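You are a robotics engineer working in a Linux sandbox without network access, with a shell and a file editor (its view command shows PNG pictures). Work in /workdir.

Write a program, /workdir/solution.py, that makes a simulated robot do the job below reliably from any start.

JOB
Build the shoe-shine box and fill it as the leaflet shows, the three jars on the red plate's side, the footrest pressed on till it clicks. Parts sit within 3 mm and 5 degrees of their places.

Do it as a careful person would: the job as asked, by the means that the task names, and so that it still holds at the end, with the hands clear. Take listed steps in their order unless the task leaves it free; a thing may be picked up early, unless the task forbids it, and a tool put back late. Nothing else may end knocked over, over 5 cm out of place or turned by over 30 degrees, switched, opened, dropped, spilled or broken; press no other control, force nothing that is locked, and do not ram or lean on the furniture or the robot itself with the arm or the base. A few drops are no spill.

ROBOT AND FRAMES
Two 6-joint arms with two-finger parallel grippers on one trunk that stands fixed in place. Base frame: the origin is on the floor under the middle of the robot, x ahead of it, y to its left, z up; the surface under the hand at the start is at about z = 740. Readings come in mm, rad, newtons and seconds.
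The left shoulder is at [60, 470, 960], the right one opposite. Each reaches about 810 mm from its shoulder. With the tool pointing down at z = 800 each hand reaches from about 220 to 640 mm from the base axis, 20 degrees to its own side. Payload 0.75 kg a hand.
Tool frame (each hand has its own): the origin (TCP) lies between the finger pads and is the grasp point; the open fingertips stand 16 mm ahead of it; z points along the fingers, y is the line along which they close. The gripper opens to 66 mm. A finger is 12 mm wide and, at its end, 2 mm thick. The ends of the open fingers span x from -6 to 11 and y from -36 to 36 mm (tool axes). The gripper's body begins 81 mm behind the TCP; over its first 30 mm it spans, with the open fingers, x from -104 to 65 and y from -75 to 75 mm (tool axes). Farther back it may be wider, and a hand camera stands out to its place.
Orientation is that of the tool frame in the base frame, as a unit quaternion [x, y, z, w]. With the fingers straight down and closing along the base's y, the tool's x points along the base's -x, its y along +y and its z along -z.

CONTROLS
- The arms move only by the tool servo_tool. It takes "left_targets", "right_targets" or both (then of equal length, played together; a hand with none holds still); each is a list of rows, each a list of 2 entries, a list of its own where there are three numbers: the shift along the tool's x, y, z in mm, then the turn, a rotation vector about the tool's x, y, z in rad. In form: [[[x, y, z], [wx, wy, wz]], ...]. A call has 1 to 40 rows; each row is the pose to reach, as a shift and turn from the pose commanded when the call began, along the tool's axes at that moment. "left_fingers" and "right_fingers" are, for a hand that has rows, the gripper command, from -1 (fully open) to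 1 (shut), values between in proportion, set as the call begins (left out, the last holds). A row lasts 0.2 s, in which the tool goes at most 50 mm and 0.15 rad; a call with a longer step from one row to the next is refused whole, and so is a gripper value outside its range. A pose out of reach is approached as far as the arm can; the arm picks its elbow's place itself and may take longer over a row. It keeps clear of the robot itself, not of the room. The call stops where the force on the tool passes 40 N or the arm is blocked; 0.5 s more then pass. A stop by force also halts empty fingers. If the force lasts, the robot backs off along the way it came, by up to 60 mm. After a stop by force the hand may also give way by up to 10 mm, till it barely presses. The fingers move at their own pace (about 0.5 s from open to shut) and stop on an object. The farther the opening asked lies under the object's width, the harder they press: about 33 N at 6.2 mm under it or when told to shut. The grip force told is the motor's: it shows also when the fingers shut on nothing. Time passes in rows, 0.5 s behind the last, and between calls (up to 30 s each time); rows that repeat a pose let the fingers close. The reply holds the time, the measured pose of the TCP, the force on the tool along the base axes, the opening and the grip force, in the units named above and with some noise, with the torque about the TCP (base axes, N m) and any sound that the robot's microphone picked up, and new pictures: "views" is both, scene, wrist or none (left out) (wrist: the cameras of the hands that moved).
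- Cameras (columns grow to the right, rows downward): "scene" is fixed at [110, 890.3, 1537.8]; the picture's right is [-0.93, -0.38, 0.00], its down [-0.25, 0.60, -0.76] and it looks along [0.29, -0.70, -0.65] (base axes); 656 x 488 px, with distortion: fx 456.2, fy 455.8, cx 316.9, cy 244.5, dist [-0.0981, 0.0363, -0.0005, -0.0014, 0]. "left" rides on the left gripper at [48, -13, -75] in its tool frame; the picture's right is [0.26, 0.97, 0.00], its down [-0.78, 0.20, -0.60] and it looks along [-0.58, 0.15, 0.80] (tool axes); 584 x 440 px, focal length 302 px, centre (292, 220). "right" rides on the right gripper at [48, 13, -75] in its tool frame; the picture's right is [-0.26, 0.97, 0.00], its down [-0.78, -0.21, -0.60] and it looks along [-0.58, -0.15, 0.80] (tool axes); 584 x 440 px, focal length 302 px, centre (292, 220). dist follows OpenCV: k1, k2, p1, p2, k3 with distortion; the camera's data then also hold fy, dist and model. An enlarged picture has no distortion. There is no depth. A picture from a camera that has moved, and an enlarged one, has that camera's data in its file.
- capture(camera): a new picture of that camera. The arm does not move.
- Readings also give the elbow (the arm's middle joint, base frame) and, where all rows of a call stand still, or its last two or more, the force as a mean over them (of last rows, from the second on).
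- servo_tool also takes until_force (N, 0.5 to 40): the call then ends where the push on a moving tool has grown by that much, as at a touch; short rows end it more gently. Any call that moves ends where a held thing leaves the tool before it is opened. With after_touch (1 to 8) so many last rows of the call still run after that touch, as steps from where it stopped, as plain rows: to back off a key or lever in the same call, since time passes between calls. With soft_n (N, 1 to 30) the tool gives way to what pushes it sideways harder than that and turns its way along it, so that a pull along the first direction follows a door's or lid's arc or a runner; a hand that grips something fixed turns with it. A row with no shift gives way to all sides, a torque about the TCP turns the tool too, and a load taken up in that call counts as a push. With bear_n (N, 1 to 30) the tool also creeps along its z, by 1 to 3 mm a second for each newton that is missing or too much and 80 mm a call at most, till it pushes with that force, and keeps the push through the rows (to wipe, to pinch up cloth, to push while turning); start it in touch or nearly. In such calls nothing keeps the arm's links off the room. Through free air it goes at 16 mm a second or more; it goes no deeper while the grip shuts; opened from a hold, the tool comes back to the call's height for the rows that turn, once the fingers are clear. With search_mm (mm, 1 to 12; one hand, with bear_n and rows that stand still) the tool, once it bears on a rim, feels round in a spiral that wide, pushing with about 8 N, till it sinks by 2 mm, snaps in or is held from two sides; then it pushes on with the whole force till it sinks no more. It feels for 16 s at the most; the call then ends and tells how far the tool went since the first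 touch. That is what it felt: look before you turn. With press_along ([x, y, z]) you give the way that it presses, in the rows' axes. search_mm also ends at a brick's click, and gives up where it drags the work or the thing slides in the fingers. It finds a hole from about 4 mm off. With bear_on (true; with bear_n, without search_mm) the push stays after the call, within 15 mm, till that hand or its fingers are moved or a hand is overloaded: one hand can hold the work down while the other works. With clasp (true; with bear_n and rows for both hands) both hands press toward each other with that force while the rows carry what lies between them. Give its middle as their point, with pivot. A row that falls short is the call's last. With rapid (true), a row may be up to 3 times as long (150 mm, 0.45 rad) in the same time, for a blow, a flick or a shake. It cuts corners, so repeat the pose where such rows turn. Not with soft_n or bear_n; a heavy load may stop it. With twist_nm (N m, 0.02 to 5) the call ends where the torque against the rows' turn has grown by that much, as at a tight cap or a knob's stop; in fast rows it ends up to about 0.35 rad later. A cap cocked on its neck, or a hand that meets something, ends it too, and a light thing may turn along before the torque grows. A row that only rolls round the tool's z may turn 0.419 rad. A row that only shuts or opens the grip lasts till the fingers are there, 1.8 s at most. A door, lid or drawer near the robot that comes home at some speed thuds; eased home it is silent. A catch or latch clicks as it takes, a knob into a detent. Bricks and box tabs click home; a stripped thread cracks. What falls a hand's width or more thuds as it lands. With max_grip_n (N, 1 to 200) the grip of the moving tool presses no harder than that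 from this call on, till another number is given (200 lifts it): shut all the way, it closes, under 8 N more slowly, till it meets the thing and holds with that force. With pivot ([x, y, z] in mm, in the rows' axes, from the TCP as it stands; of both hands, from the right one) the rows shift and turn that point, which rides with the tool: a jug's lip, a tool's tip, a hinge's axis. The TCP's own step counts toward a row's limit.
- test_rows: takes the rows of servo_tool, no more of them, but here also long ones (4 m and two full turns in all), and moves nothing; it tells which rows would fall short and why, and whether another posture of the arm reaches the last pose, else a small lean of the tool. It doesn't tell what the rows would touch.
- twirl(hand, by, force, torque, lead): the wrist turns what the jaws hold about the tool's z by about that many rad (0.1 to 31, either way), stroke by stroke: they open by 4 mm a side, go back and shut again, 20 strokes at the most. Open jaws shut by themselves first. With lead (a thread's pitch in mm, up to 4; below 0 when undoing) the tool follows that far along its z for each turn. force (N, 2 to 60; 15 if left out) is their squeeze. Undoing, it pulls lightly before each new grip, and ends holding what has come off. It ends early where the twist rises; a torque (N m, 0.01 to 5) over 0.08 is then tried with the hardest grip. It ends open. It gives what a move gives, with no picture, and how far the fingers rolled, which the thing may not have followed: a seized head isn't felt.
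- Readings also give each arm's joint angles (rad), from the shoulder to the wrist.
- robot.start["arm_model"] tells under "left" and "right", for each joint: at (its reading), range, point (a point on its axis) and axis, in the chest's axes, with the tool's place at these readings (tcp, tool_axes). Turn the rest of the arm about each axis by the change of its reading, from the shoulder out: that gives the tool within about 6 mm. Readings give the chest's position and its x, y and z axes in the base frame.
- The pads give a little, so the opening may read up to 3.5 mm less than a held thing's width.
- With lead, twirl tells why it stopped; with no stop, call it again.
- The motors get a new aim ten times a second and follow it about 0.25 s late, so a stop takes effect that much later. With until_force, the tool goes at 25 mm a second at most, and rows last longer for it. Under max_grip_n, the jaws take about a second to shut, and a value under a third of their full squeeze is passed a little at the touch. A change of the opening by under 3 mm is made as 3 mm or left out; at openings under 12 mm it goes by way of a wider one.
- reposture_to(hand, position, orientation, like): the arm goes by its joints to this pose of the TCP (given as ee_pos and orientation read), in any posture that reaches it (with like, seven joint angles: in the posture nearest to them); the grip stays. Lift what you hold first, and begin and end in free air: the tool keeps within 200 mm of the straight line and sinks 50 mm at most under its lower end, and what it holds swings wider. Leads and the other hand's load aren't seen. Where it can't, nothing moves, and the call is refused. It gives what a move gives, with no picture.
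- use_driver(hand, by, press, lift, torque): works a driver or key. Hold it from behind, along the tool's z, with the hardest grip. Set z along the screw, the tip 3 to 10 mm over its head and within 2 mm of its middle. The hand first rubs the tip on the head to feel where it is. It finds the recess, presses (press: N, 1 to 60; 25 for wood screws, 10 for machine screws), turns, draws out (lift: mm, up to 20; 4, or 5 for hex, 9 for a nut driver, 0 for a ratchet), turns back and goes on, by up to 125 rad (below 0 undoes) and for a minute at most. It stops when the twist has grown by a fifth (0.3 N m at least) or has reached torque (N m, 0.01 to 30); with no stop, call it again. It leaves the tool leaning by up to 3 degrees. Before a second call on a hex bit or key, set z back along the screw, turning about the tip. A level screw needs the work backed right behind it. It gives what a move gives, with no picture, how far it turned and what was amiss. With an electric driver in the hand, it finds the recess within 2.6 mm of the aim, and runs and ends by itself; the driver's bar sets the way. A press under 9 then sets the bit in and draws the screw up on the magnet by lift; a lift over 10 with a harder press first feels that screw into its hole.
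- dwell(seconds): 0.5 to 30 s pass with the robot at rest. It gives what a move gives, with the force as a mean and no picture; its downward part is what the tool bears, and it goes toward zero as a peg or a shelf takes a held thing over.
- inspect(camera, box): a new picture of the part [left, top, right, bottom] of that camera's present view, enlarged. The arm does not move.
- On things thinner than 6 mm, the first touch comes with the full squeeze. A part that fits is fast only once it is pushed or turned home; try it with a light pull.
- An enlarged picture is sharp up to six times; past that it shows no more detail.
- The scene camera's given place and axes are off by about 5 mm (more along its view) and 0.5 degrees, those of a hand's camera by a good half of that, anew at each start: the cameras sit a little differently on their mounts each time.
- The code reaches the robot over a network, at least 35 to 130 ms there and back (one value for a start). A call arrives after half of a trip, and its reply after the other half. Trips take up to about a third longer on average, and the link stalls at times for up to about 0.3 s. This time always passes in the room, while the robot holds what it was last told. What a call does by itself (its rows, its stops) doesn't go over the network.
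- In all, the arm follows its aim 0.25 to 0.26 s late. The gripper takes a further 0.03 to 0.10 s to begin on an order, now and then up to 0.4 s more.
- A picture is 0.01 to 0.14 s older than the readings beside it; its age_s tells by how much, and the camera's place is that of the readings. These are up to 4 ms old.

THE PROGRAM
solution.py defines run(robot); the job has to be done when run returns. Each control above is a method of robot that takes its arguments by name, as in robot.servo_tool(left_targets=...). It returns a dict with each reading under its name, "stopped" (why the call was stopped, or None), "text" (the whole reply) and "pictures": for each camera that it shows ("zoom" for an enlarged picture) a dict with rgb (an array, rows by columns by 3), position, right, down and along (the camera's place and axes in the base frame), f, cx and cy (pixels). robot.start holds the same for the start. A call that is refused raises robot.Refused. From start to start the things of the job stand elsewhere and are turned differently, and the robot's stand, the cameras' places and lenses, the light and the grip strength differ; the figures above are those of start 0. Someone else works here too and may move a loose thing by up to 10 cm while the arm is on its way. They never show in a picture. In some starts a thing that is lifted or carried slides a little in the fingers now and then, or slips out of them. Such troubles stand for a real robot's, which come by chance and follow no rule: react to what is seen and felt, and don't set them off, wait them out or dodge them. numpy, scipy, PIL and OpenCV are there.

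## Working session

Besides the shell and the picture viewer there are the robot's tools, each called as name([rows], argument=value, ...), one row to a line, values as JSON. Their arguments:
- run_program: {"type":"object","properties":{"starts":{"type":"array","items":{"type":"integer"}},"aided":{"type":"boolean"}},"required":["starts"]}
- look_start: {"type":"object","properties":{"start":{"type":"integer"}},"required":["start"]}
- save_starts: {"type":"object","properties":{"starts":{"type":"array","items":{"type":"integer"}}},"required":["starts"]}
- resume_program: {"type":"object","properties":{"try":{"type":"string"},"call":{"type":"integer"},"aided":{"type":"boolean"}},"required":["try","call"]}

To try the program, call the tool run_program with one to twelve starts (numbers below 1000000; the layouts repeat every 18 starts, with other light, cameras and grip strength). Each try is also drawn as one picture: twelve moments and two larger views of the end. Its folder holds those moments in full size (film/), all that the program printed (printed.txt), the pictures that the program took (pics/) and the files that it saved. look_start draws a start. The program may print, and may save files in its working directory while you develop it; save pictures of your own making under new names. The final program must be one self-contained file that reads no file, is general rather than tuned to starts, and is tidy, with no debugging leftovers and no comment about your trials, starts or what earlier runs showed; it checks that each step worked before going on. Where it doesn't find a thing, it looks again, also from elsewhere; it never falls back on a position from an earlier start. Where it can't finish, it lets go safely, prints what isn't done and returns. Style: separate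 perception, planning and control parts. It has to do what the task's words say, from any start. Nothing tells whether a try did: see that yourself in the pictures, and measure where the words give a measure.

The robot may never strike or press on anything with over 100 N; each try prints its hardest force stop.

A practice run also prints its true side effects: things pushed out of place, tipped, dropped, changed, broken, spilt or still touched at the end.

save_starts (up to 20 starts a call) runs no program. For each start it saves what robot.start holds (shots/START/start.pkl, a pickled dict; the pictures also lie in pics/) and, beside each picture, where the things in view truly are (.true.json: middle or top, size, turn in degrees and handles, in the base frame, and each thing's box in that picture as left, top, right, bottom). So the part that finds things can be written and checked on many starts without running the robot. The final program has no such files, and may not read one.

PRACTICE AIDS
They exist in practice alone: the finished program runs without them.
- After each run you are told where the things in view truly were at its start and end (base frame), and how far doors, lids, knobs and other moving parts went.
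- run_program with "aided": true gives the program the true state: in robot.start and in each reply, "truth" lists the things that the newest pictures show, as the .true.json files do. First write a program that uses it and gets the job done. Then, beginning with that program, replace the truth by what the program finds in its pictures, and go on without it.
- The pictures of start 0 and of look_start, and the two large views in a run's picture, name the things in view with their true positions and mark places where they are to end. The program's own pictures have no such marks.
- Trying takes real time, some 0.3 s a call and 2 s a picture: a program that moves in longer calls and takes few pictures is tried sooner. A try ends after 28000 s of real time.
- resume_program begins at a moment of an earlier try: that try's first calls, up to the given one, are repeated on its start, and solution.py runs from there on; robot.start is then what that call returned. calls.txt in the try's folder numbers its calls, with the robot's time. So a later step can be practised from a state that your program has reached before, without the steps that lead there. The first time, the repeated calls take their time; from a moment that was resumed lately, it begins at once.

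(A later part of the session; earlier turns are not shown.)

```bash
cd /workdir; cat src/m_*.py src/l_*.py
```

```text
# ======================================================================================
# The job
# ======================================================================================

class Builder(Mover):
    """Builds and fills the box, step by step."""

    def __init__(self, robot):
        super().__init__(robot)
        self.box, self.goal, self.patience = Box(self.scene), None, 30

    def clear_way(self, goals):
        """Moves aside what keeps the hands from a thing that is wanted for some goals, or else that thing."""
        blocker = hindrance(self.planner, self.box, goals)
        if blocker is not None:
            say('NOTE aside', blocker.kind.name)
            self.box.release(blocker)
            return self.move_aside(blocker, self.planner.free_places(blocker))
        body, stroke = stray_shove(self.planner, self.box, goals) if self.planner.daring else (None, None)
        if body is None:
            raise Setback(f"there is no way to take the {goals[0].kind.name}")
        say('NOTE shove', body.kind.name)
        self.shove(body, *stroke)
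        raise Lost(body)

    def begin(self):
        """Picks a thing up for the best transfer that leaves a way for the step's rest, or clears the way to one."""
        goals, self.goal = self.box.open_goals(), None
        options = starts(self.planner, self.box, goals)
        first = next(options, None)
        if first is None:
            if not self.box.make_do(goals):
                self.clear_way(goals)
            return
        sound = (start for start in itertools.chain([first], options)
                 if leaves_a_way(self.planner, self.box, goals, start[2]))
        arm, grasp, transfer = next(sound, first)
        say('pick', transfer.body.kind.name, arm.side, untwist(grasp.T))
        self.goal = transfer.goal
        self.pick(arm, transfer.body, grasp)

    def place(self, arm, goal, turn):
        """Puts the held thing in at its goal, lets go and checks that it sits there."""
        body, back = arm.held, pose(rot_z(-yaw_of(turn)))
        self.belief.turn(body, back)
        if goal.kind.round:
            watch = self.stand_in(arm, goal.T @ turn @ back, goal.rise)
        else:
            self.rig.clicked &= goal.kind is not FOOTREST
            fitting = Fitting(self, self.box, arm, goal)
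            fitting.approach()
            fitting.lower()
            watch = fitting.watch
            self.let_go(arm, self.scene.floor)
        seen = watch.look() and (self.box.sits(goal, body) or watch.look_anew())
        say('left', seen, '%.1f mm %.1f deg' % self.box.error(goal, body))
        if not (seen and self.box.sits(goal, body)):
            self.box.release(body)
            goal.limit += 0.3 * (seen and goal.limit < TOLERANCE - 0.6)
            raise Setback(f"the {body.kind.name} does not sit right") if seen else Lost(body)
        self.box.fill(goal, body)

    def advance(self):
        """Makes one move toward filling the next goal or, when all are filled, presses the footrest on."""
        arm = next((arm for arm in self.arms if arm.held is not None), None)
        if arm is None and self.box.open_goals():
            return self.begin()
        if arm is None:
            along = 5 * self.planner.whim * self.planner.rng.uniform(-1, 1)
            return self.click_home(self.box.goals[-1].body, (along, 0, 22))
        body, goal = arm.held, self.goal
        transfer = Transfer(self.planner, body, goal)
        move, detail = transfer.next_move(arm) if goal in self.box.open_goals() else (None, None)
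        say(move)
        if move == "place":
            self.place(arm, goal, detail)
        elif move == "stage":
            self.set_down(arm, detail, STAGE_RISE)
        elif move == "hand over":
            self.hand_over(arm, *detail)
        else:
            self.put_away(arm)
            raise Lost(body)

    def make_room(self):
        """Draws the floor nearer if some of the box would be out of reach."""
        offset, in_the_way = floor_move(self.planner, self.box.goals)
        say('floor move', offset, len(in_the_way))
        for body in in_the_way:
            self.move_aside(body, places_before(self.planner, body, offset))
        if offset.any():
            self.drag_floor(offset)

    def take_stock(self, place, thorough=False):
        self.search(place, self.box.open_places, thorough)
        self.box.take_stock()

    def recover(self, setback, count):
        """Gets clear after the `count`th setback in a row, and looks again where there is doubt."""
        lost, floor = getattr(setback, "body", None), self.scene.floor
        place, afresh = (lost or floor).world()[:3, 3], count % 3 == 0
        if lost is not floor and lost in self.scene.things:
            self.scene.forget(lost)
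        for arm in self.arms:
            if arm.held is lost:
                arm.held = None
            if arm.shut:
                self.lift_clear(arm)
        for arm in self.arms:
            if arm.held is not None and (afresh or self.goal is None) and lost is not floor:
                self.put_away(arm)
        if lost is not None or afresh or self.scene.missing(NEEDED):
            self.take_stock(place, thorough=count > 2 and count % 2 == 0)

    def persist(self, action, done=None):
        """Repeats an action, getting over its setbacks, until it went through and `done()` holds."""
        setback, count = None, 0
        for _ in range(24):
            try:
                self.planner.whim, self.planner.daring = min(count, 3), min(0.7 * count, 2.5)
                if setback is not None:
                    self.recover(setback, count)
                setback = None
                if done is None or not done():
                    action()
                if done is None or done():
                    return
            except Setback as trouble:
                say('SETBACK', trouble)
                setback, count, self.patience = trouble, count + 1, self.patience - 1
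                if count > 9 or self.patience < 0:
                    raise
        raise Setback("the work does not get on")

    def prepare(self):
        """Finds all the things and the red plate, and brings the floor into reach."""
        self.survey()
        say('missing', {k.name: n for k, n in self.scene.missing(KIT).items()})
        if self.scene.missing(NEEDED):
            self.take_stock(self.scene.floor.world()[:3, 3], thorough=True)
        self.persist(self.find_plate)
        checkpoint(self, 'surveyed')
        with contextlib.suppress(Setback):
            self.persist(self.make_room)

    def look_over(self):
        self.persist(lambda: self.take_stock(self.scene.floor.world()[:3, 3]))
        say('final', [(g.kind.name[:5], '%.1f/%.1f' % self.box.error(g, g.body)) for g in self.box.goals if g.body])

    def build(self):
        """Fills the goals in their order and presses the footrest on, with a look at the whole before it and after."""
        checks, footrest = 0, self.box.goals[-1]
        while goals := self.box.open_goals():
            self.persist(self.advance, lambda: any(goal.body for goal in goals))
            progress(self)
            if not self.box.open_goals():
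                self.persist(self.advance, lambda: self.rig.clicked and footrest.body)
            if all(goal.body for goal in self.box.goals[:-1]) and checks < 6:
                checks += 1
                self.look_over()

    def finish(self):
        """Leaves what the hands still hold, draws them clear and tells what is not done."""
        for arm in self.arms:
            with contextlib.suppress(Setback):
                if arm.held is not None:
                    self.put_away(arm)
            arm.held = None
            self.park(arm)
        undone = [goal.kind.name for goal in self.box.goals if goal.body is None]
        undone += ["the footrest's click"] * (not self.rig.clicked)
        print("Not done: " + ", ".join(undone) + "." if undone else "The box is built and filled.")


def run(robot):
    builder = Builder(robot)
    try:
        builder.prepare()
        builder.build()
    except (Setback, robot.Refused) as setback:
        print(f"Stopped: {setback}.")
    builder.finish()


# ======================================================================================
# Control: fitting a part
# ======================================================================================

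class Fitting:
    """Lowers a held part into its mates by light pecks, each from a hover that is well aimed.

    A board goes in one end ahead, and is kept away from the back of the groove that it is to enter.
    """

    HOVER = 2.5

    def __init__(self, mover, box, arm, goal):
        self.mover, self.box, self.arm, self.goal, self.body = mover, box, arm, goal, arm.held
        self.board, self.mates = goal.kind in BOARDS, [mate.body for mate in box.mates(goal)]
        self.dip, self.inside = (4.2, 2.2) if self.board else (0.0, 4.5)
        self.spare = self.board * (2.0 if goal.mate is POST else 1.3)
        self.seated = self.inside if goal.kind is FOOTREST else goal.rise - 1.6
        self.lead = int(inverse(self.body.T)[0, 3] < 0)
        self.lean, self.aside, self.watch, self.entered = np.zeros((2, 3)), np.zeros((2, 3)), None, None

    def depths(self):
        """How far each end of the part is down in its mate."""
        return self.goal.rise - self.box.misfit(self.goal, self.body)[:, 2]

    def hold(self):
        """How the part sits in the hand. Once a board is in its grooves, only moves along them count."""
        if self.entered is None:
            return self.body.T
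        return self.entered @ twist(untwist(inverse(self.entered) @ self.body.T) * (1, 0, 1, 0, 1, 0))

    def tool_at(self, depth):
        """The tool's pose that holds the part's middle so far down in its mates."""
        ends = self.lean * ramp(depth, 30, 10) + self.aside
        part = upright(*ends.mean(0)[:2], self.goal.rise - depth, (ends[1, 1] - ends[0, 1]) / (2 * self.goal.span))
        dip = (2 * self.lead - 1) * self.dip * ramp(depth, 20, 9)
        return self.box.place(self.goal) @ part @ pose(rot_y(dip / self.goal.span)) @ inverse(self.hold())

    def off(self, depth):
        """How far the part's ends are from where they are to be at that depth."""
        back, ends = inverse(self.box.place(self.goal)), apply(self.body.T, self.goal.ends)
        return apply(back @ self.arm.tool.T, ends) - apply(back @ self.tool_at(depth), ends)

    def doubt_mates(self, kept):
        for mate in self.mates:
            self.box.scene.settle(mate, kept)

    def approach(self):
        """Brings the part just over its place, and measures how it and its mates stand."""
        goal, scene = self.goal, self.box.scene
        self.doubt_mates(0.9)
        self.watch = self.mover.bring(self.arm, goal.T, goal.rise, goal.rise + 24, self.mates or [scene.floor] * 2,
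                                      apply(goal.T, goal.mouths))
        for height in (11, 6):
            self.arm.glide(self.tool_at(-self.dip - height), step=3)
        if not (self.watch.look() and self.watch.look_anew()):
            raise Setback(f"the {self.body.kind.name} cannot be made out in the hand")

    def hover(self, depth, ends, free):
        """Holds the part at a depth, with some of its ends well aimed."""
        for k in range(7 if free else 4):
            unhindered = self.arm.glide(self.tool_at(depth), step=3, free=free)
            x, y, z = np.abs(self.off(depth)[ends]).max(0)
            miss = max(x - self.spare / 3, y, z / 4) / (2.5 if self.goal.kind is RAIL else 1)
            if miss < 0.35 + (0.05 if free else 0.1) * k or not unhindered:
                break
        say('   hover', k, self.off(depth).ravel().round(1), 'aside', self.aside[:, :2].ravel().round(1), 'lean', self.lean[:, :2].ravel().round(1))
        if miss > 5:
            raise Setback(f"the {self.body.kind.name} cannot be brought over its place")

    def press(self, depth):
        """Lowers the part to a depth, or pushes lightly if it doesn't get there."""
        for beyond in (0.0, 1.5, 3.0):
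            self.arm.glide(self.tool_at(depth + beyond), step=3, free=False)
            if self.off(depth)[:, 2].mean() < 1.0:
                break

    def peck(self, caught):
        """One try to get further down; the more often the part has caught, the more it dodges."""
        depths = self.depths()
        out = depths < self.inside
        way = vec(np.cos(2.4 * caught) * (not self.board), np.sin(2.4 * caught), 0)
        self.aside = np.outer(out if out.any() else (caught > 0,) * 2, np.clip(0.3 * (caught - 1), 0, 1.5) * way)
        if out.all():
            self.lean = self.box.lean(self.goal)
            self.aside[:, 0] -= (2 * self.lead - 1) * self.spare
            self.hover(-self.HOVER - self.dip, [self.lead] if self.board else [0, 1], True)
            self.press(self.inside + 2 - self.dip)
        elif out.any():
            self.lead = int(out[0])
            self.aside[:, 0] += (2 * self.lead - 1) * self.spare * 0.7
            self.hover(self.dip - self.HOVER, out, False)
            self.press(self.inside + 2 + self.dip)
        else:
            if caught:
                self.hover(depths.mean() - self.HOVER, [0, 1], False)
            self.press(min(depths.mean() + (4 if caught else 12), self.goal.rise + 1.5))

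    def lower(self):
        """Works the part down to its seat, or a board that sticks so far that it will drop there."""
        caught = 0
        for _ in range(24):
            before, hold = self.depths(), self.hold()
            self.peck(caught)
            say('   at', self.box.misfit(self.goal, self.body).ravel().round(1))
            seen = self.watch.look()
            depths, astray = self.depths(), np.abs((self.box.misfit(self.goal, self.body) - self.lean)[:, 1]).max()
            say(self.goal.kind.name, self.box.misfit(self.goal, self.body).ravel().round(1), self.arm.force, 'hand', (untwist(self.body.T)/spread(1,1,1,1,1,1)).round(1))
            entered = (depths >= self.inside).sum() > (before >= self.inside).sum()
            deeper = before.min() >= self.inside and depths.min() > before.min() + 2
            caught = 0 if entered or deeper else caught + 1
            if not seen or caught > 6 or astray > 6:
                break
            if depths.min() > self.seated - 7 * (self.board and caught > 0):
                return
            self.entered = hold if self.board and depths.min() > 6 else None
            if caught % 3 == 2:
                self.mover.require_room(self.arm, self.goal.T, 0)
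                self.doubt_mates(0.7)
                self.watch.look_anew()
        self.doubt_mates(0.0)
        raise Setback(f"the {self.body.kind.name} does not go in")
```

```bash
cd /workdir; cat src/h_*.py src/d_*.py
```

```text
# ======================================================================================
# Planning: room, routes and viewpoints
# ======================================================================================

FIXTURES = [Body(Kind(name, Shape().block(box).done(), "black")) for name, box in (
    ("table", (150, 1000, -900, 900, 600, TABLE_Z)), ("platform", (-200, 179, -800, 800, 600, 837)),
    ("left shoulder", (-20, 135, 395, 545, 600, 1000)), ("right shoulder", (-20, 135, -545, -395, 600, 1000)))]
BACK_OFF = 45.0


@functools.cache
def skin_of(shape, spacing):
    return shape.skin(spacing)


class Space:
    """Tells how far, up to FAR mm, a hand, an arm or a thing is from some obstacles."""

    FAR = 28.0

    def __init__(self, obstacles, fixtures=FIXTURES):
        self.obstacles = [(inverse(body.world()), body.shape) for body in (*obstacles, *fixtures)]

    def shape(self, poses, shape, spacing):
        points = skin_of(shape, spacing)
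        room = np.full(len(poses), self.FAR)
        for back, obstacle in self.obstacles:
            local = back @ poses
            half = (obstacle.high - obstacle.low) / 2 + self.FAR
            reach = np.abs(local[:, :3, :3]) @ (shape.high - shape.middle)
            middles = local[:, :3, :3] @ shape.middle + local[:, :3, 3]
            near = np.flatnonzero((np.abs(middles - obstacle.middle) < half + reach).all(1))
            for some in np.array_split(near, len(near) // 100 + 1) if len(near) else ():
                cloud = apply(local[some], points)
                inside = (np.abs(cloud - obstacle.middle) < half).all(2)
                if inside.any():
                    distances = np.full(inside.shape, self.FAR)
                    distances[inside] = obstacle.distance(cloud[inside])
                    room[some] = np.minimum(room[some], distances.min(1))
        return room

    def hand(self, poses, gap):
        fingers = [self.shape(poses @ shift(y=sign * gap / 2), shape, 6) for sign, shape in FINGER_SHAPES.items()]
        return np.min(fingers + [self.shape(poses, PALM_SHAPE, 12) - 2], axis=0)

    def arm(self, arm, postures):
        """The room of an arm in these postures, with its fingers and its load as they are."""
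        poses = arm.tool.true_pose(postures)
        forearm = joint_frames(arm.side, postures + arm.tool.offsets(postures))[2]
        room = np.minimum(self.hand(poses, arm.gap), self.shape(forearm, FOREARM_SHAPE, 24) - 6)
        if arm.held is not None:
            room = np.minimum(room, self.shape(poses @ arm.held.T, arm.held.shape, 8))
        return room


class Planner:
    """Plans the arms' ways.

    Its `whim` is how much chance adds to a grasp's cost, so that a second try differs, and its
    `daring` by how many mm it lets the hand come nearer to other things than it would like.
    """

    def __init__(self, rig, scene):
        self.rig, self.scene = rig, scene
        self.rng, self.whim, self.daring = np.random.default_rng(0), 0.0, 0.0

    def standing(self, but=None):
        """The things that are in neither hand."""
        return [b for b in self.scene.things if b is not but and all(b is not arm.held for arm in self.rig.arms)]

    def space(self, arm, others):
        """All that an arm can run into, with the other arm's bodies taken to be `others`."""
        return Space([b for b in self.scene.things if b is not arm.held] + self.scene.rack + list(others))

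    def route(self, arm, goal, margin=14.0):
        """Postures that lead from the present one to `goal` with room to spare, or None."""
        space, ends = self.space(arm, self.rig.other(arm).bodies), np.array([arm.q, goal])
        end_room = space.arm(arm, ends)
        poses = arm.tool.true_pose(ends)
        raised = arm.tool.readings_for(shift(z=vec(25, 60, 110, 170))[:, None] @ poses).reshape(-1, 6)
        drawn = arm.tool.readings_for(poses @ shift(z=vec(-30, -80))[:, None]).reshape(-1, 6)
        between = ends[0] + self.rng.uniform(-0.1, 1.1, (70, 1)) * (ends[1] - ends[0])
        nodes = np.r_[raised, drawn, between + self.rng.normal(size=(70, 6)) * 0.22 - vec(0, 0.35, 0, 0, 0, 0)]
        nodes = nodes[joint_room(nodes) > 0]
        nodes = np.r_[ends, nodes[space.arm(arm, nodes) > margin]] if len(nodes) else ends
        lengths = norm((nodes[:, None] - nodes) * vec(450, 450, 350, 180, 220, 120), 2) + 10
        checked = set()
        for _ in range(250):
            before = dijkstra(lengths, indices=1, return_predecessors=True)[1]
            if before[0] < 0:
                break
            path = [0]
            while path[-1] != 1:
                path.append(before[path[-1]])
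            for i, j in zip(path, path[1:]):
                if (i, j) not in checked:
                    way = np.linspace(0, lengths[i, j], int(lengths[i, j] / 14) + 3)
                    needed = np.full(len(way), margin)
                    for node, gone in ((i, way), (j, way[::-1])):
                        if node < 2:
                            needed = np.minimum(needed, end_room[node] - 1.5 + 0.1 * gone)
                    if (space.arm(arm, np.linspace(nodes[i], nodes[j], len(way))) < needed).any():
                        lengths[i, j] = lengths[j, i] = 0
                        break
                    checked.add((i, j))
            else:
                return nodes[path[1:]]
        return None

    def free_places(self, body, also=()):
        """Some poses on the table where a thing can wait, clear of the other things and of those in `also`.

        Those nearest to a shoulder come first.
        """
        grid = np.mgrid[280:640:15, -570:571:15].reshape(2, -1).T
        reach = np.min([norm(grid - shoulder[:2], 1) for shoulder in SHOULDER.values()], axis=0)
        poses = shift(*grid[reach.argsort()].T) @ resting(body.kind, body.world()[:3, :3], TABLE_Z)
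        poses = poses[self.scene.on_table(apply(poses, body.shape.spots)).all(1)]
        poses = poses[norm(poses[:, :2, 3] - body.world()[:2, 3], 1) > 80]
        room = Space([*self.standing(body), *self.scene.rack, *also], ()).shape(poses, body.shape, 10)
        chosen = []
        for T in poses[np.argsort(-room.round(), kind="stable")[:(room > 14).sum()]]:
            if len(chosen) < 12 and all(norm(T[:3, 3] - other[:3, 3]) > 40 for other in chosen):
                chosen.append(T)
        return chosen

    def hook(self, arm):
        """The tool's pose in the floor's frame with its fingertips in the hole nearest to its shoulder."""
        floor = self.scene.floor.world()
        holes = apply(floor, [(x, y, -6) for x in (-POST_X, POST_X) for y in (-POST_Y, POST_Y)])
        hole = holes[norm(holes - SHOULDER[arm.side], 1).argmin()]
        turns = tool_turn(QUARTERS[:, None] + yaw_of(floor), vec(0, 10) * RAD).reshape(-1, 3, 3)
        poses = pose(turns, hole) @ pose(p=-FINGER_TIP)
        ease = np.minimum(joint_room(arm.tool.readings_for(poses)), 0.3) - 2 * (1 + poses[:, 2, 2])
        inward = np.sign((floor[:3, 3] - hole) @ floor[:3, 0]) * floor[:3, 0]
        bulk = ((apply(poses, np.vstack(PALM_SHAPE.corners)) - hole) @ inward).max(1)
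        ease -= 0.25 * ramp(bulk, 95, 115)
        return inverse(floor) @ poses[ease.argmax()]

    def presser(self, point):
        """The arm that can best bear down on a point with its fingertips, and its tool's pose there."""
        turns = tool_turn(np.arange(24)[:, None] * np.pi / 12, vec(0, -10, 10) * RAD).reshape(-1, 3, 3)
        poses, options = pose(turns, point) @ pose(p=-FINGER_TIP), []
        for arm in self.rig.arms:
            postures = arm.tool.readings_for(poses)
            room = joint_room(postures)
            ease = 5 * np.minimum(room, 0.2) + np.minimum(postures[:, 2], 1.3) - 30 * (1 + poses[:, 2, 2])
            ease += 0.15 * self.whim * self.rng.normal() - 10 * (room < 0.03)
            options.append((ease.max(), arm, poses[ease.argmax()]))
        return max(options, key=lambda option: option[0])[1:]

    def views(self, arm, target, distances, aside=()):
        """Free postures in which an arm's camera looks at a point, and their views."""
        other = self.rig.other(arm)
        turns = tool_turn(np.arange(24)[:, None] * np.pi / 12, vec(-25, -10, 5, 20, 35, 50) * RAD).reshape(-1, 3, 3)
        rays = unit(vec((0, -0.3, 1), (-0.4, -0.45, 1), (0.4, -0.45, 1), (0, 0.05, 1)))
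        targets = apply(arm.camera.T, (vec(*distances)[:, None, None] * rays).reshape(-1, 3))
        postures = arm.tool.readings_for((pose(turns, target)[:, None] @ pose(p=-targets)).reshape(-1, 4, 4))
        postures = self.rng.permutation(postures[joint_room(postures) > 0.08])[:500]
        postures = postures[arm.tool.true_pose(postures)[:, 2, 3] > TABLE_Z + 55]
        postures = postures[self.space(arm, aside).arm(arm, postures) > 20][:150]
        views = []
        for T in arm.tool.true_pose(postures):
            own = [Body(b.kind, T @ b.T) for b in (*arm.fingers.values(), arm.held) if b is not None]
            views.append(View(Frame(T @ arm.camera.T), own + list(aside[:len(other.bodies)])))
        return postures, views

    def overviews(self, arm, place, count=4):
        """Some postures, high up, from which an arm's camera sees the table round a place."""
        ground = np.r_[place[:2], TABLE_Z + 22]
        postures, views = self.views(arm, ground, (280, 340, 400))
        points = ground + np.c_[self.rng.normal(size=(80, 2)) * 65, np.zeros(80)]
        sights = [view.shows(points, self.scene.things) / view.project(ground)[1] for view in views]
        eyes = np.reshape([view.camera.T[:3, 3] for view in views], (-1, 3))
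        usable = arm.tool.true_pose(postures)[:, 2, 3] > TABLE_Z + 180
        chosen, wanted = [], np.ones(len(points))
        while usable.any() and len(chosen) < count:
            best = np.argmax(np.where(usable, np.array(sights) @ wanted, -1))
            chosen.append(postures[best])
            wanted[sights[best] > 0] *= 0.4
            usable &= norm(eyes - eyes[best], 1) > 90
        return chosen


class Lookout:
    """Postures for the free hand, each the one from which its camera would add most to what is
    known of how the held thing lies against its `mates`, one at each of the `points`."""

    def __init__(self, planner, holder, mates, points, last):
        self.belief, self.arm, self.swivel = planner.rig.belief, planner.rig.other(holder), swivel(holder.held)
        self.subjects = list(dict.fromkeys([planner.scene.floor, *mates, holder.held]))
        things, self.middle = planner.scene.things, points.mean(0)
        swept = [Body(b.kind, T @ b.T) for T in (last, last @ shift(z=-BACK_OFF)) for b in holder.bodies[:3]]
        postures, views = planner.views(self.arm, self.middle, (130, 175, 240, 330), holder.bodies + swept)
        near = np.vstack([points + (0, 0, z) for z in (2, 20)])
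        blockers = [b for b in things if b not in self.subjects[1:]]
        sight = [view.shows(near, blockers).mean() / view.project(self.middle)[1] ** 0.3 for view in views]
        self.options = [(postures[k], views[k].camera.T[:3, 3], self._information(views[k], things))
                        for k in np.argsort(sight)[::-1][:50]]
        weights = vec(0.55 if holder.held.kind in BOARDS else 1, 1, 0.45)[:, None]
        axes = (last @ holder.held.T)[:3, :3]
        self.tests = np.vstack([weights * self._motion(pose(axes, point), {holder.held: 1, mate: -1})[:3]
                                for mate, point in zip(mates, points)])

    def _motion(self, T, signs):
        """A sum of the subjects' motions at the pose T, by the errors of the subjects and the camera."""
        blocks = [signs.get(b, 0) * adjoint(inverse(T) @ b.world()) for b in self.subjects]
        return np.hstack(blocks + [signs.get(None, 0) * adjoint(inverse(T) @ pose(p=self.middle))])

    def _information(self, view, things):
        motions = [self._motion(b.world(), {b: 1, None: -1}) for b in self.subjects]
        return sum(J.T @ Edges(view, b, things, b).promise() @ J for J, b in zip(motions, self.subjects))

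    def __iter__(self):
        while self.options:
            J = np.vstack([self.belief.jacobian(b, self.subjects[0]) for b in self.subjects])
            P = np.pad(J @ self.belief.P @ J.T, (0, 6))
            P[-12:-6, -12:-6] += self.swivel
            P[-6:, -6:] = leeway(0.5, 0.5, 0.5, 0.12, 0.12, 0.12)

            def doubt(option):
                after = np.linalg.solve(np.eye(len(P)) + P @ option[2], P)
                return np.trace(self.tests @ after @ self.tests.T) * (1 + 0.03 * norm(option[0] - self.arm.q))

            posture, eye, _ = min(self.options, key=doubt)
            self.options = [option for option in self.options if norm(option[1] - eye) > 60]
            yield posture


# ======================================================================================
# Perception: what is known, and how well
# ======================================================================================

class Belief:
    """A Kalman filter over the small errors of all frames: arms, cameras and things."""

    def __init__(self):
        self.P = np.zeros((0, 0))
        self.slots = {}

    def add(self, frame, deviations):
        """Begins anew with a frame, whose errors have these standard deviations."""
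        if frame not in self.slots:
            self.slots[frame] = slice(len(self.P), len(self.P) + len(deviations))
            self.P = np.pad(self.P, (0, len(deviations)))
        self.fade(frame, 0.0, deviations)

    def begin(self, frame, covariance):
        self.add(frame, np.zeros(6))
        self.P[self.slots[frame], self.slots[frame]] = covariance

    def remove(self, frame):
        gone = self.slots.pop(frame)
        self.P = np.delete(np.delete(self.P, gone, 0), gone, 1)
        size = gone.stop - gone.start
        self.slots = {f: s if s.start < gone.start else slice(s.start - size, s.stop - size)
                      for f, s in self.slots.items()}

    def save(self):
        return self.P.copy(), {frame: dict(vars(frame)) for frame in self.slots}

    def restore(self, saved):
        self.P = saved[0].copy()
        for frame, state in saved[1].items():
            vars(frame).update(state)

    def fade(self, frame, kept, deviations):
        """Keeps a share of a frame's errors and adds fresh ones."""
        slot = self.slots[frame]
        scale = np.ones(len(self.P))
        scale[slot] = kept
        self.P *= np.outer(scale, scale)
        self.P[slot, slot] += np.diag(np.square(deviations))

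    def loosen(self, frame, covariance):
        """Allows for an unknown small move of a frame."""
        self.P[self.slots[frame], self.slots[frame]] += covariance

    def jacobian(self, frame, reference=None):
        """How the errors move `frame` against `reference`, in the frame's own axes."""
        J = np.zeros((6, len(self.P)))
        chain, other = frame.chain(), reference.chain() if reference else []
        for link in chain + other:
            if link in self.slots and (link in chain) != (link in other):
                J[:, self.slots[link]] = link.motions() * (1 if link in chain else -1)
        return adjoint(inverse(frame.world())) @ J

    def doubt(self, frame, reference=None):
        J = self.jacobian(frame, reference)
        return J @ self.P @ J.T

    def attach(self, frame, parent):
        J = self.jacobian(frame, parent)
        change = np.eye(len(self.P))
        change[self.slots[frame]] = J
        self.P = change @ self.P @ change.T
        frame.attach(parent)

    def turn(self, frame, change):
        """Gives a frame other axes, without moving what is known of its errors."""
        slot = self.slots[frame]
        self.P[slot] = adjoint(inverse(change)) @ self.P[slot]
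        self.P[:, slot] = self.P[:, slot] @ adjoint(inverse(change)).T
        frame.T = frame.T @ change

    def update(self, frame, reference, measured, information, pull=0.0):
        """Takes in a measurement of `frame` in `reference`, given by its information matrix and
        its gradient `pull` at the pose `measured`."""
        made = np.zeros(len(self.P))
        for _ in range(2):
            J = self.jacobian(frame, reference)
            gain = self.P @ J.T @ np.linalg.inv(np.eye(6) + information @ J @ self.P @ J.T)
            lack = untwist(inverse(frame.world()) @ reference.world() @ measured)
            step = gain @ (information @ (lack + J @ made) + pull) - made
            for link, slot in self.slots.items():
                link.correct(step[slot])
            made += step
        self.P -= gain @ information @ J @ self.P
        self.P = (self.P + self.P.T) / 2
```

```bash
cd /workdir; cat src/c_*.py; cat src/j_*.py
```

```text
# ======================================================================================
# The kit
# ======================================================================================

TABLE_Z = 740.0
RACK_PITCH, RACK_BASE = 40.0, 6.0
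WALL = 46.0
POST_X, POST_Y, DIVIDER_X = 125.0, 78.0, 40.0
ITEM_X, ITEM_Y = 80.0, 39.0
QUARTERS = np.arange(4) * np.pi / 2
HALVES = np.arange(2) * np.pi


def square(x, y, half, z0, z1):
    return x - half, x + half, y - half, y + half, z0, z1


def floor_shape():
    holes = [square(x, y, 7.4, -12, 0) for x in (-POST_X, POST_X) for y in (-POST_Y, POST_Y)]
    return Shape().carved([(-145, 145, -98, 98, -17, 0)], holes).done()


def post_shape():
    shape = Shape().carved([square(0, 0, 14, 0, 46), square(0, 0, 6.9, -12, 0)],
                           [(8, 14, -5.6, 5.6, 0, 46), (-5.6, 5.6, 8, 14, 0, 46)])
    return shape.lathe([(46, 4.5), (56.5, 4.5), (58, 3)]).done()


def panel_shape(half, grooves, width):
    return Shape().carved([(-half, half, -5, 5, 0, WALL)],
                          [(x - width / 2, x + width / 2, 1, 5, 0, WALL) for x in grooves]).done()


def divider_shape():
    return Shape().carved([(-76.5, 76.5, -3, 3, 0, WALL)], [(-5.6, 5.6, -3, 3, 22, WALL)]).done()


def handle_shape():
    slots = [(x - 3.6, x + 3.6, -5, 5, 0, 23.2) for x in (-DIVIDER_X, DIVIDER_X)]
    return Shape().carved([(-123.5, 123.5, -5, 5, 0, WALL), (-80, 80, -5, 5, 0, 125), (-30, 30, -5, 5, 0, 135)],
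                          slots + [(-42, 42, -5, 5, 74, 102)]).done()


def rail_shape():
    shape = Shape().carved([(-95, 95, -14, 14, 0, 12)])
    return shape.ring(12, -5.2, -POST_Y).ring(12, -5.2, POST_Y).done()


def container_shape(label, *profile):
    """A round container whose label begins at that height."""
    return Shape().lathe(profile).ring(label, profile[1][1], facing=-1).done()


def footrest_shape():
    half = np.array([(-99.8, 12), (-98.9, 16.4), (-96.3, 20.9), (-88.4, 23.2), (-18.6, 19.6), (50, 28.5),
                     (93.7, 21.2), (99.8, 17.1), (103.4, 12.2), (105, 3)])
    rim = np.r_[half * (1, -1), half[::-1]]
    shape = Shape().outline(rim, 21).outline(rim, 12.5, facing=-1).round_off()
    for part in (rim[rim[:, 0] <= -18.6], rim[rim[:, 0] >= -18.6]):
        shape.solid([(x, y, z) for x, y in part for z in (12.5, 21)])
    for x in (-80, -66, -52, 30, 44, 58, 72):
        shape.outline(vec((-1, -1), (1, -1), (1, 1), (-1, 1)) * (3.1, 19) + (x, 0), 22.9)
    return shape.carved([(-60, 60, -16.1, 16.1, 0, 11.7)], [(-30.6, 30.6, -5.6, 5.6, 0, 10)]).done()


def holder_shape():
    holes = [square(x, 0, 8, 3, 16) for x in (-90, -30, 30, 90)]
    return Shape().carved([(-108.3, 108.3, -22, 22, 0, 16)], holes).done()


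def leaflet_shape():
    sheet = np.array([(0, -215, 2), (0, 215, 2), (147, 215, 257), (147, -215, 257)])
    shape = Shape().solid(np.r_[sheet, sheet + (4, 0, -2)])
    for a, b in zip(sheet, np.roll(sheet, 1, axis=0)):
        shape.line(a, b, (a + b) / 2 - sheet.mean(0))
    return shape.done()


class Kind:
    """What the things of one name have in common.

    `same` lists the turns about z that leave such a thing as it is (None: it is round), and `alike`
    those that change only a detail. `band` is the range of heights over which it has its colour.
    `falls` are the rolls, in degrees, at which it can come to lie. `chance` is the share of its
    edges that may seem to fit a picture where it is not.
    """

    def __init__(self, name, shape, colour, same=(0.0,), alike=(0.0,), band=(-99, 999), falls=(90,), chance=0.35):
        self.name, self.shape, self.colour, self.band, self.falls = name, shape, colour, band, falls
        self.round = same is None
        self.same = np.arange(24) * np.pi / 12 if self.round else np.array(same)
        self.alike = np.array(alike)
        self.roughness, self.chance = (0.3, 0.19) if self.round else (0.12, chance)

    def turns(self):
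        """The look-alike turns as poses, for some kinds also those that are upside down."""
        turns = pose(rot_z(self.alike))
        return np.r_[turns, upturned(self, turns)] if self in ALIKE_UPSIDE_DOWN else turns

    def common(self):
        """The edge points that all the look-alike turns share."""
        points = self.shape.points
        return KDTree(points[KDTree(points).query(apply(self.turns, points))[0].max(0) < 1.5])


def upturned(kind, T):
    """The pose of a thing that fills the same room as at T, but the other way up."""
    return T @ pose(p=kind.shape.middle) @ pose(rot_y(np.pi)) @ pose(p=-kind.shape.middle)


JAR_SHAPE = container_shape(7.8, (0, 20.6), (2.1, 22.6), (47.1, 22.6), (47.1, 23.5), (60.5, 23.5), (62, 21.9))
BOTTLE_SHAPE = container_shape(15.0, (0, 20.2), (2.2, 21.7), (73.2, 21.7), (84.5, 11.8), (100.6, 11.8), (102, 10.4))
BRUSH_SHAPE = Shape().lathe([(0, 20.5), (19, 20.5)]).lathe(
    [(19, 22.5), (28.6, 22.5), (32, 19), (32, 9), (54.4, 9), (60.5, 14.9), (72.8, 14.9), (80, 8.1)]).done()
CAN_SHAPE = container_shape(12.7, (0, 19.8), (2, 21.7), (71, 21.7), (74, 21.1), (98.6, 21.1), (102, 17.8))
FLOOR = Kind("box floor", floor_shape(), "tan", alike=HALVES, chance=0.28)
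POST = Kind("corner post", post_shape(), "walnut", alike=QUARTERS, band=(-99, 46.5), chance=0.3)
LONG_PANEL = Kind("long panel", panel_shape(116.5, (-DIVIDER_X, DIVIDER_X), 7.2), "green", alike=HALVES)
SHORT_PANEL = Kind("short panel", panel_shape(69.5, (0,), 11.2), "green", alike=HALVES)
DIVIDER = Kind("divider", divider_shape(), "tan", same=HALVES, falls=(90, 180))
HANDLE = Kind("handle board", handle_shape(), "tan", same=HALVES)
RAIL = Kind("rail", rail_shape(), "walnut", same=HALVES)
BLACK_JAR = Kind("black jar", JAR_SHAPE, "black", None, band=(7, 999), falls=(89, 180))
BROWN_JAR = Kind("brown jar", JAR_SHAPE, "brown", None, band=(7, 999), falls=(89, 180))
WHITE_JAR = Kind("white jar", JAR_SHAPE, "white", None, band=(7, 999), falls=(89, 180))
BOTTLE = Kind("bottle", BOTTLE_SHAPE, "blue", None, band=(9, 999))
BRUSH = Kind("brush", BRUSH_SHAPE, "tan", None, falls=(85, 100))
CAN = Kind("can", CAN_SHAPE, "red", None, band=(9, 999))
FOOTREST = Kind("footrest", footrest_shape(), "walnut", alike=HALVES, band=(12, 22), falls=(50, 90, 180))
HOLDER = Kind("post holder", holder_shape(), "tan", same=HALVES, falls=())
LEAFLET = Kind("leaflet", leaflet_shape(), "white")
RACK = Kind("rack", Shape().block((-75, 75, -26, 26, -RACK_BASE, 20)).done(), "tan")
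BOARDS = (LONG_PANEL, SHORT_PANEL, DIVIDER, HANDLE)
REVERSIBLE = (LONG_PANEL, SHORT_PANEL, RAIL)
ALIKE_UPSIDE_DOWN = (POST, DIVIDER, BLACK_JAR, BROWN_JAR, WHITE_JAR, CAN)
KIT = {LONG_PANEL: 2, SHORT_PANEL: 2, HANDLE: 1, DIVIDER: 2, LEAFLET: 1, HOLDER: 1, FOOTREST: 1, RAIL: 2,
       BOTTLE: 1, CAN: 1, BRUSH: 1, BROWN_JAR: 1, BLACK_JAR: 1, POST: 4, WHITE_JAR: 1}
NEEDED = {kind: number for kind, number in KIT.items() if kind not in (LEAFLET, HOLDER)}
FINGER = {sign: Kind("finger", shape, "black") for sign, shape in FINGER_SHAPES.items()}
PALM = Kind("palm", PALM_SHAPE, "black")
LOWER_LINK = Kind("forearm", FOREARM_SHAPE, "black")
UPPER_LINK = Kind("upper arm", UPPER_ARM_SHAPE, "black")


class Body(Frame):
    """A thing of some kind at some pose. One that is built in has a `seat` in its parent's frame,
    and the covariance `play` round it. `misses` counts the latest pictures that failed to show it."""

    seat = play = None
    turn_evidence, misses = 0.0, 0

    def __init__(self, kind, T=None, parent=None):
        super().__init__(T, parent)
        self.kind, self.shape = kind, kind.shape

    def home(self):
        """The pose round which it is to be looked for."""
        return self.world() if self.seat is None else self.parent.world() @ self.seat

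    def slack(self):
        """The covariance of a move from there that it may have made since it was last seen."""
        if self.seat is not None:
            return self.play + (self.kind is RAIL) * leeway(0, 0, 3.5, 1.3, 2, 0)
        if self.kind is FLOOR:
            return leeway(5, 5, 0.1, 0.05, 0.05, 2)
        if self.parent is None:
            return level_doubt(self.T, 6, 0.5, 0.5, 6)
        if isinstance(self.parent, Body):
            return leeway(3, 3, 0.2, 0.15, 0.15, 0) if self.kind.round else wobble(self, 4)
        return swivel(self, 3) + leeway(4, 0.7, 4, 1.5, 0, 1.5, at=inverse(self.T))


def wobble(body, size):
    """The covariance of a move that takes a body's corners about `size` mm from their places."""
    x, y, z = np.maximum(-body.shape.low, body.shape.high)
    angles = size / np.maximum(np.hypot((y, x, x), (z, z, y)), 40) / RAD
    return leeway(0.7 * size, 0.7 * size, 0.5 * size, *angles)


def swivel(held, times=1.0):
    """The covariance of the move that a light knock gives a thing between the fingertips."""
    return times ** 2 * leeway(0.3, 0.06, 0.3, 0.13, 2.5, 0.13, at=inverse(held.T) @ shift(2.5, 0, 11))


# ======================================================================================
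# Control: the arms
# ======================================================================================

class Setback(Exception):
    """A step did not work; it may work when it is tried again."""


class Lost(Setback):
    """A thing is not where it was taken to be."""

    def __init__(self, body):
        super().__init__(f"the {body.kind.name} is not where it was")
        self.body = body


class Arm:
    """One arm, steered by its joints so that their sag and friction can be allowed for.

    With its elbow at less than STRETCHED rad, it takes longer to come to rest.
    """

    STEP, TURN, STRETCHED = 45.0, 0.14, 0.65
    STIFFNESS = vec(43, 265, 227, 10, 37, 10.4) * 1e3

    def __init__(self, rig, side):
        self.rig, self.side = rig, side
        self.tool = Linkage(side)
        self.camera = Camera(CAMERA_MOUNT[side], self.tool)
        self.fingers = {sign: Body(FINGER[sign], parent=self.tool) for sign in (-1, 1)}
        self.links = {1: Body(UPPER_LINK), 2: Body(LOWER_LINK)}
        self.bodies = [*self.fingers.values(), Body(PALM, parent=self.tool), *self.links.values()]
        rig.belief.add(self.tool, Linkage.SPREAD)
        rig.belief.add(self.camera, spread(2.3, 2.3, 2.3, 0.18, 0.18, 0.18))
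        self.aim, self.command, self.reply, self.heading = None, None, None, np.ones(6)
        self.trim = {1: np.zeros(6), -1: np.zeros(6)}
        self.gap, self.force, self.held, self.shut = FULL_GAP, np.zeros(3), None, False

    @property
    def q(self):
        return self.tool.q

    @property
    def grasp(self):
        """How the hand holds its thing now."""
        return Grasp(inverse(self.held.T), self.gap)

    def off(self, T):
        """How far the tool is from the place of a pose."""
        return norm((self.tool.T - T)[:3, 3])

    def note(self, reply):
        side = self.side
        q = np.delete(reply[side + "_joint angles"], 2)
        T = pose(Rotation.from_quat(reply[side + "_orientation"]).as_matrix(), reply[side + "_ee_pos"])
        weight = 1 / vec(0.12, 0.12, 0.12, 1e-3, 1e-3, 1e-3)
        J = adjoint(inverse(T)) @ joint_motions(side, q) * weight[:, None]
        miss = untwist(inverse(tool_pose(side, q)) @ T) * weight
        self.tool.note(q + np.linalg.solve(J.T @ J + np.eye(6) / 4e-4 ** 2, J.T @ miss), self.rig.belief)
        self.gap, self.force = reply[side + "_finger_gap"], vec(*reply[side + "_ft_force"])
        for sign, finger in self.fingers.items():
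            finger.T = shift(y=sign * self.gap / 2)
        frames = joint_frames(side, self.q + self.tool.offsets(self.q))
        for k, link in self.links.items():
            link.T = frames[k]

    def lag(self, q, heading):
        """How far each joint's aim has to lead it while it moves that way."""
        load = weight_torques(q)[1]
        middle = vec(0, -3.8 - 3 * load, -6.5, 0, -0.9, 0)
        half = vec(2.5, 10.8 + 1.3 * load, 6.5, 2.6, 3.4, 2.0)
        return 1e-3 * (middle + heading * half) + ((1 + heading) * self.trim[1] + (1 - heading) * self.trim[-1]) / 2

    def take_over(self):
        """Sets the robot's aim anew, after it has dropped the last one."""
        self.aim = self.q + self.lag(self.q, 0 * self.heading)
        T = tool_pose(self.side, self.aim)
        self.command = pose(T[:3, :3], T[:3, 3].round(1))
        try:
            self.rig.call("reposture_to", hand=self.side, position=self.command[:3, 3].tolist(),
                          orientation=Rotation.from_matrix(T[:3, :3]).as_quat().tolist(),
                          like=np.insert(self.aim, 2, 0).tolist())
        except self.rig.robot.Refused:
            self.aim = self.q.copy()
            self.command = tool_pose(self.side, self.q)

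    def send(self, aims, hold=1, **options):
        """Plays joint aims as rows; tells whether the arm went through all of them."""
        rows, last = [], self.aim
        for aim in aims:
            way = tool_pose(self.side, np.linspace(last, aim, 9))
            steps = np.array([untwist(T) for T in inverse(way[:-1]) @ way[1:]])
            count = int(8 * max(norm(steps[:, :3], 1).max() / self.STEP, norm(steps[:, 3:], 1).max() / self.TURN)) + 1
            rows += list(np.linspace(last, aim, count + 1)[1:])
            last = aim
        rows += [last] * (hold + 2 * (last[2] < self.STRETCHED))
        for first in range(0, len(rows), 40):
            batch = np.array(rows[first:first + 40])
            steps = np.array([untwist(T) for T in inverse(self.command) @ tool_pose(self.side, batch)])
            steps = np.c_[steps[:, :3].round(1), steps[:, 3:].round(4)]
            options[self.side + "_targets"] = steps.reshape(-1, 2, 3).tolist()
            self.reply = self.rig.call("servo_tool", **options)
            self.aim, self.command = batch[-1], self.command @ twist(steps[-1])
            cut_short = self.reply["stopped"] or any("out of reach" in key for key in self.reply)
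            if cut_short:
                self.take_over()
            for arm in self.rig.arms:
                if arm.held is not None and arm.gap < 2:
                    raise Lost(arm.held)
            if cut_short:
                return False
        return True

    def follow(self, path, free=True, hold=1, **options):
        """Moves through postures. After a `free` move, one that touched nothing, it learns the lags."""
        if self.aim is None:
            self.take_over()
        start, aims = self.q, []
        turning, aim = start.copy(), start + self.lag(start, self.heading)
        aim = self.aim.clip(aim - 0.02, aim + 0.02)
        for q in path:
            moves = (q - turning) * self.heading
            reverses = moves < -3e-4
            self.heading = np.where(reverses, -self.heading, self.heading)
            if reverses.any():
                aims.append(np.where(reverses, turning + 0.7 * self.lag(turning, self.heading)
                                     + 0.3 * self.lag(turning, 0 * self.heading), aim))
            active = np.abs(moves) > 3e-4
            turning = np.where(active, q, turning)
            aim = np.where(active, q + self.lag(q, self.heading), aim)
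            aims.append(aim)
        if not self.send(aims, hold, **options):
            return False
        if free:
            miss = (self.aim - self.q - self.lag(self.q, self.heading)).clip(-0.008, 0.008)
            gain = np.where(np.abs(self.q - start) > 1.5e-3, 0.3, 0.0)
            for way, trim in self.trim.items():
                trim += miss * gain * np.where(self.heading == way, 1.0, 0.2)
        return True

    def glide(self, *poses, step=8.0, **options):
        """Moves the tool in straight lines through some poses, as far as the joints allow."""
        path, last = [], self.tool.T
        for T in poses:
            way = untwist(inverse(last) @ T)
            count = int(max(norm(way[:3]), 100 * norm(way[3:])) / step) + 1
            path += [last @ twist(way * share) for share in np.arange(1, count + 1) / count]
            last = T
        path = self.tool.readings_for(np.array(path))
        within = np.logical_and.accumulate(joint_room(path) > min(joint_room(self.q), 0) - 0.025)
        return self.follow(path[within], **options) and within.all()

    def reach(self, T, within, tries=3, **options):
        """Glides gently to a pose, and again while it is farther off than that; tells whether it stayed unhindered."""
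        return all(self.off(T) < within or self.glide(T, step=3, **options) for _ in range(tries))

    def push(self, point, force):
        """Bears with a force on what the hand touches at a point; tells whether the robot went along."""
        J = joint_motions(self.side, self.q + self.tool.offsets(self.q))
        torques = J.T @ np.r_[force, np.cross(point, force)]
        aim = self.q + self.lag(self.q, np.tanh(torques / self.STIFFNESS / 0.005)) + torques / self.STIFFNESS
        return self.send(np.linspace(self.aim, aim, 4)[1:], hold=2)

    def strive(self, T):
        """Moves the aim on by most of what the tool lacks of a pose, so that its push builds up."""
        self.send([self.aim + 0.7 * (self.tool.readings_for(T) - self.q)])

    def relax(self):
        """Takes the aim back to where the arm is, so that it presses on nothing."""
        self.send([self.q + self.lag(self.q, 0 * self.heading)])

    def ease(self):
        """Takes a downward push back so far that the hand just stays down."""
        self.push(self.tool.T[:3, 3], -1.5 * UP)

    def grip(self, gap):
        """Sets the opening; at 0 the fingers shut with their full force."""
        if self.aim is None:
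            self.take_over()
        if gap == 0 or self.shut or abs(gap - self.gap) > 1:
            self.shut = gap == 0
            self.send([self.aim], hold=2, **{self.side + "_fingers": round(1 - 2 * min(gap / FULL_GAP, 1), 3)})


class Rig:
    """The robot: its two arms and their cameras."""

    def __init__(self, robot):
        self.robot, self.belief, self.clicked = robot, Belief(), False
        self.arms = [Arm(self, side) for side in SIDES]
        self.note(robot.start)

    def note(self, reply):
        self.clicked |= any(word in str(reply.get("heard")) for word in ("snap", "click"))
        if "left_ee_pos" in reply:
            for arm in self.arms:
                arm.note(reply)

    def call(self, control, **arguments):
        reply = getattr(self.robot, control)(**arguments)
        self.note(reply)
        return reply

    def other(self, arm):
        return self.arms[arm is self.arms[0]]

    def picture(self, arm, box=None):
        """A picture from a hand's camera, or an enlarged one of the part `box` of its view."""
        if box is None:
            data = self.call("capture", camera=arm.side)["pictures"][arm.side]
        else:
            data = self.call("inspect", camera=arm.side, box=box)["pictures"]["zoom"]
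        return Picture(data, arm.camera, [*arm.fingers.values(), *self.other(arm).bodies])
```

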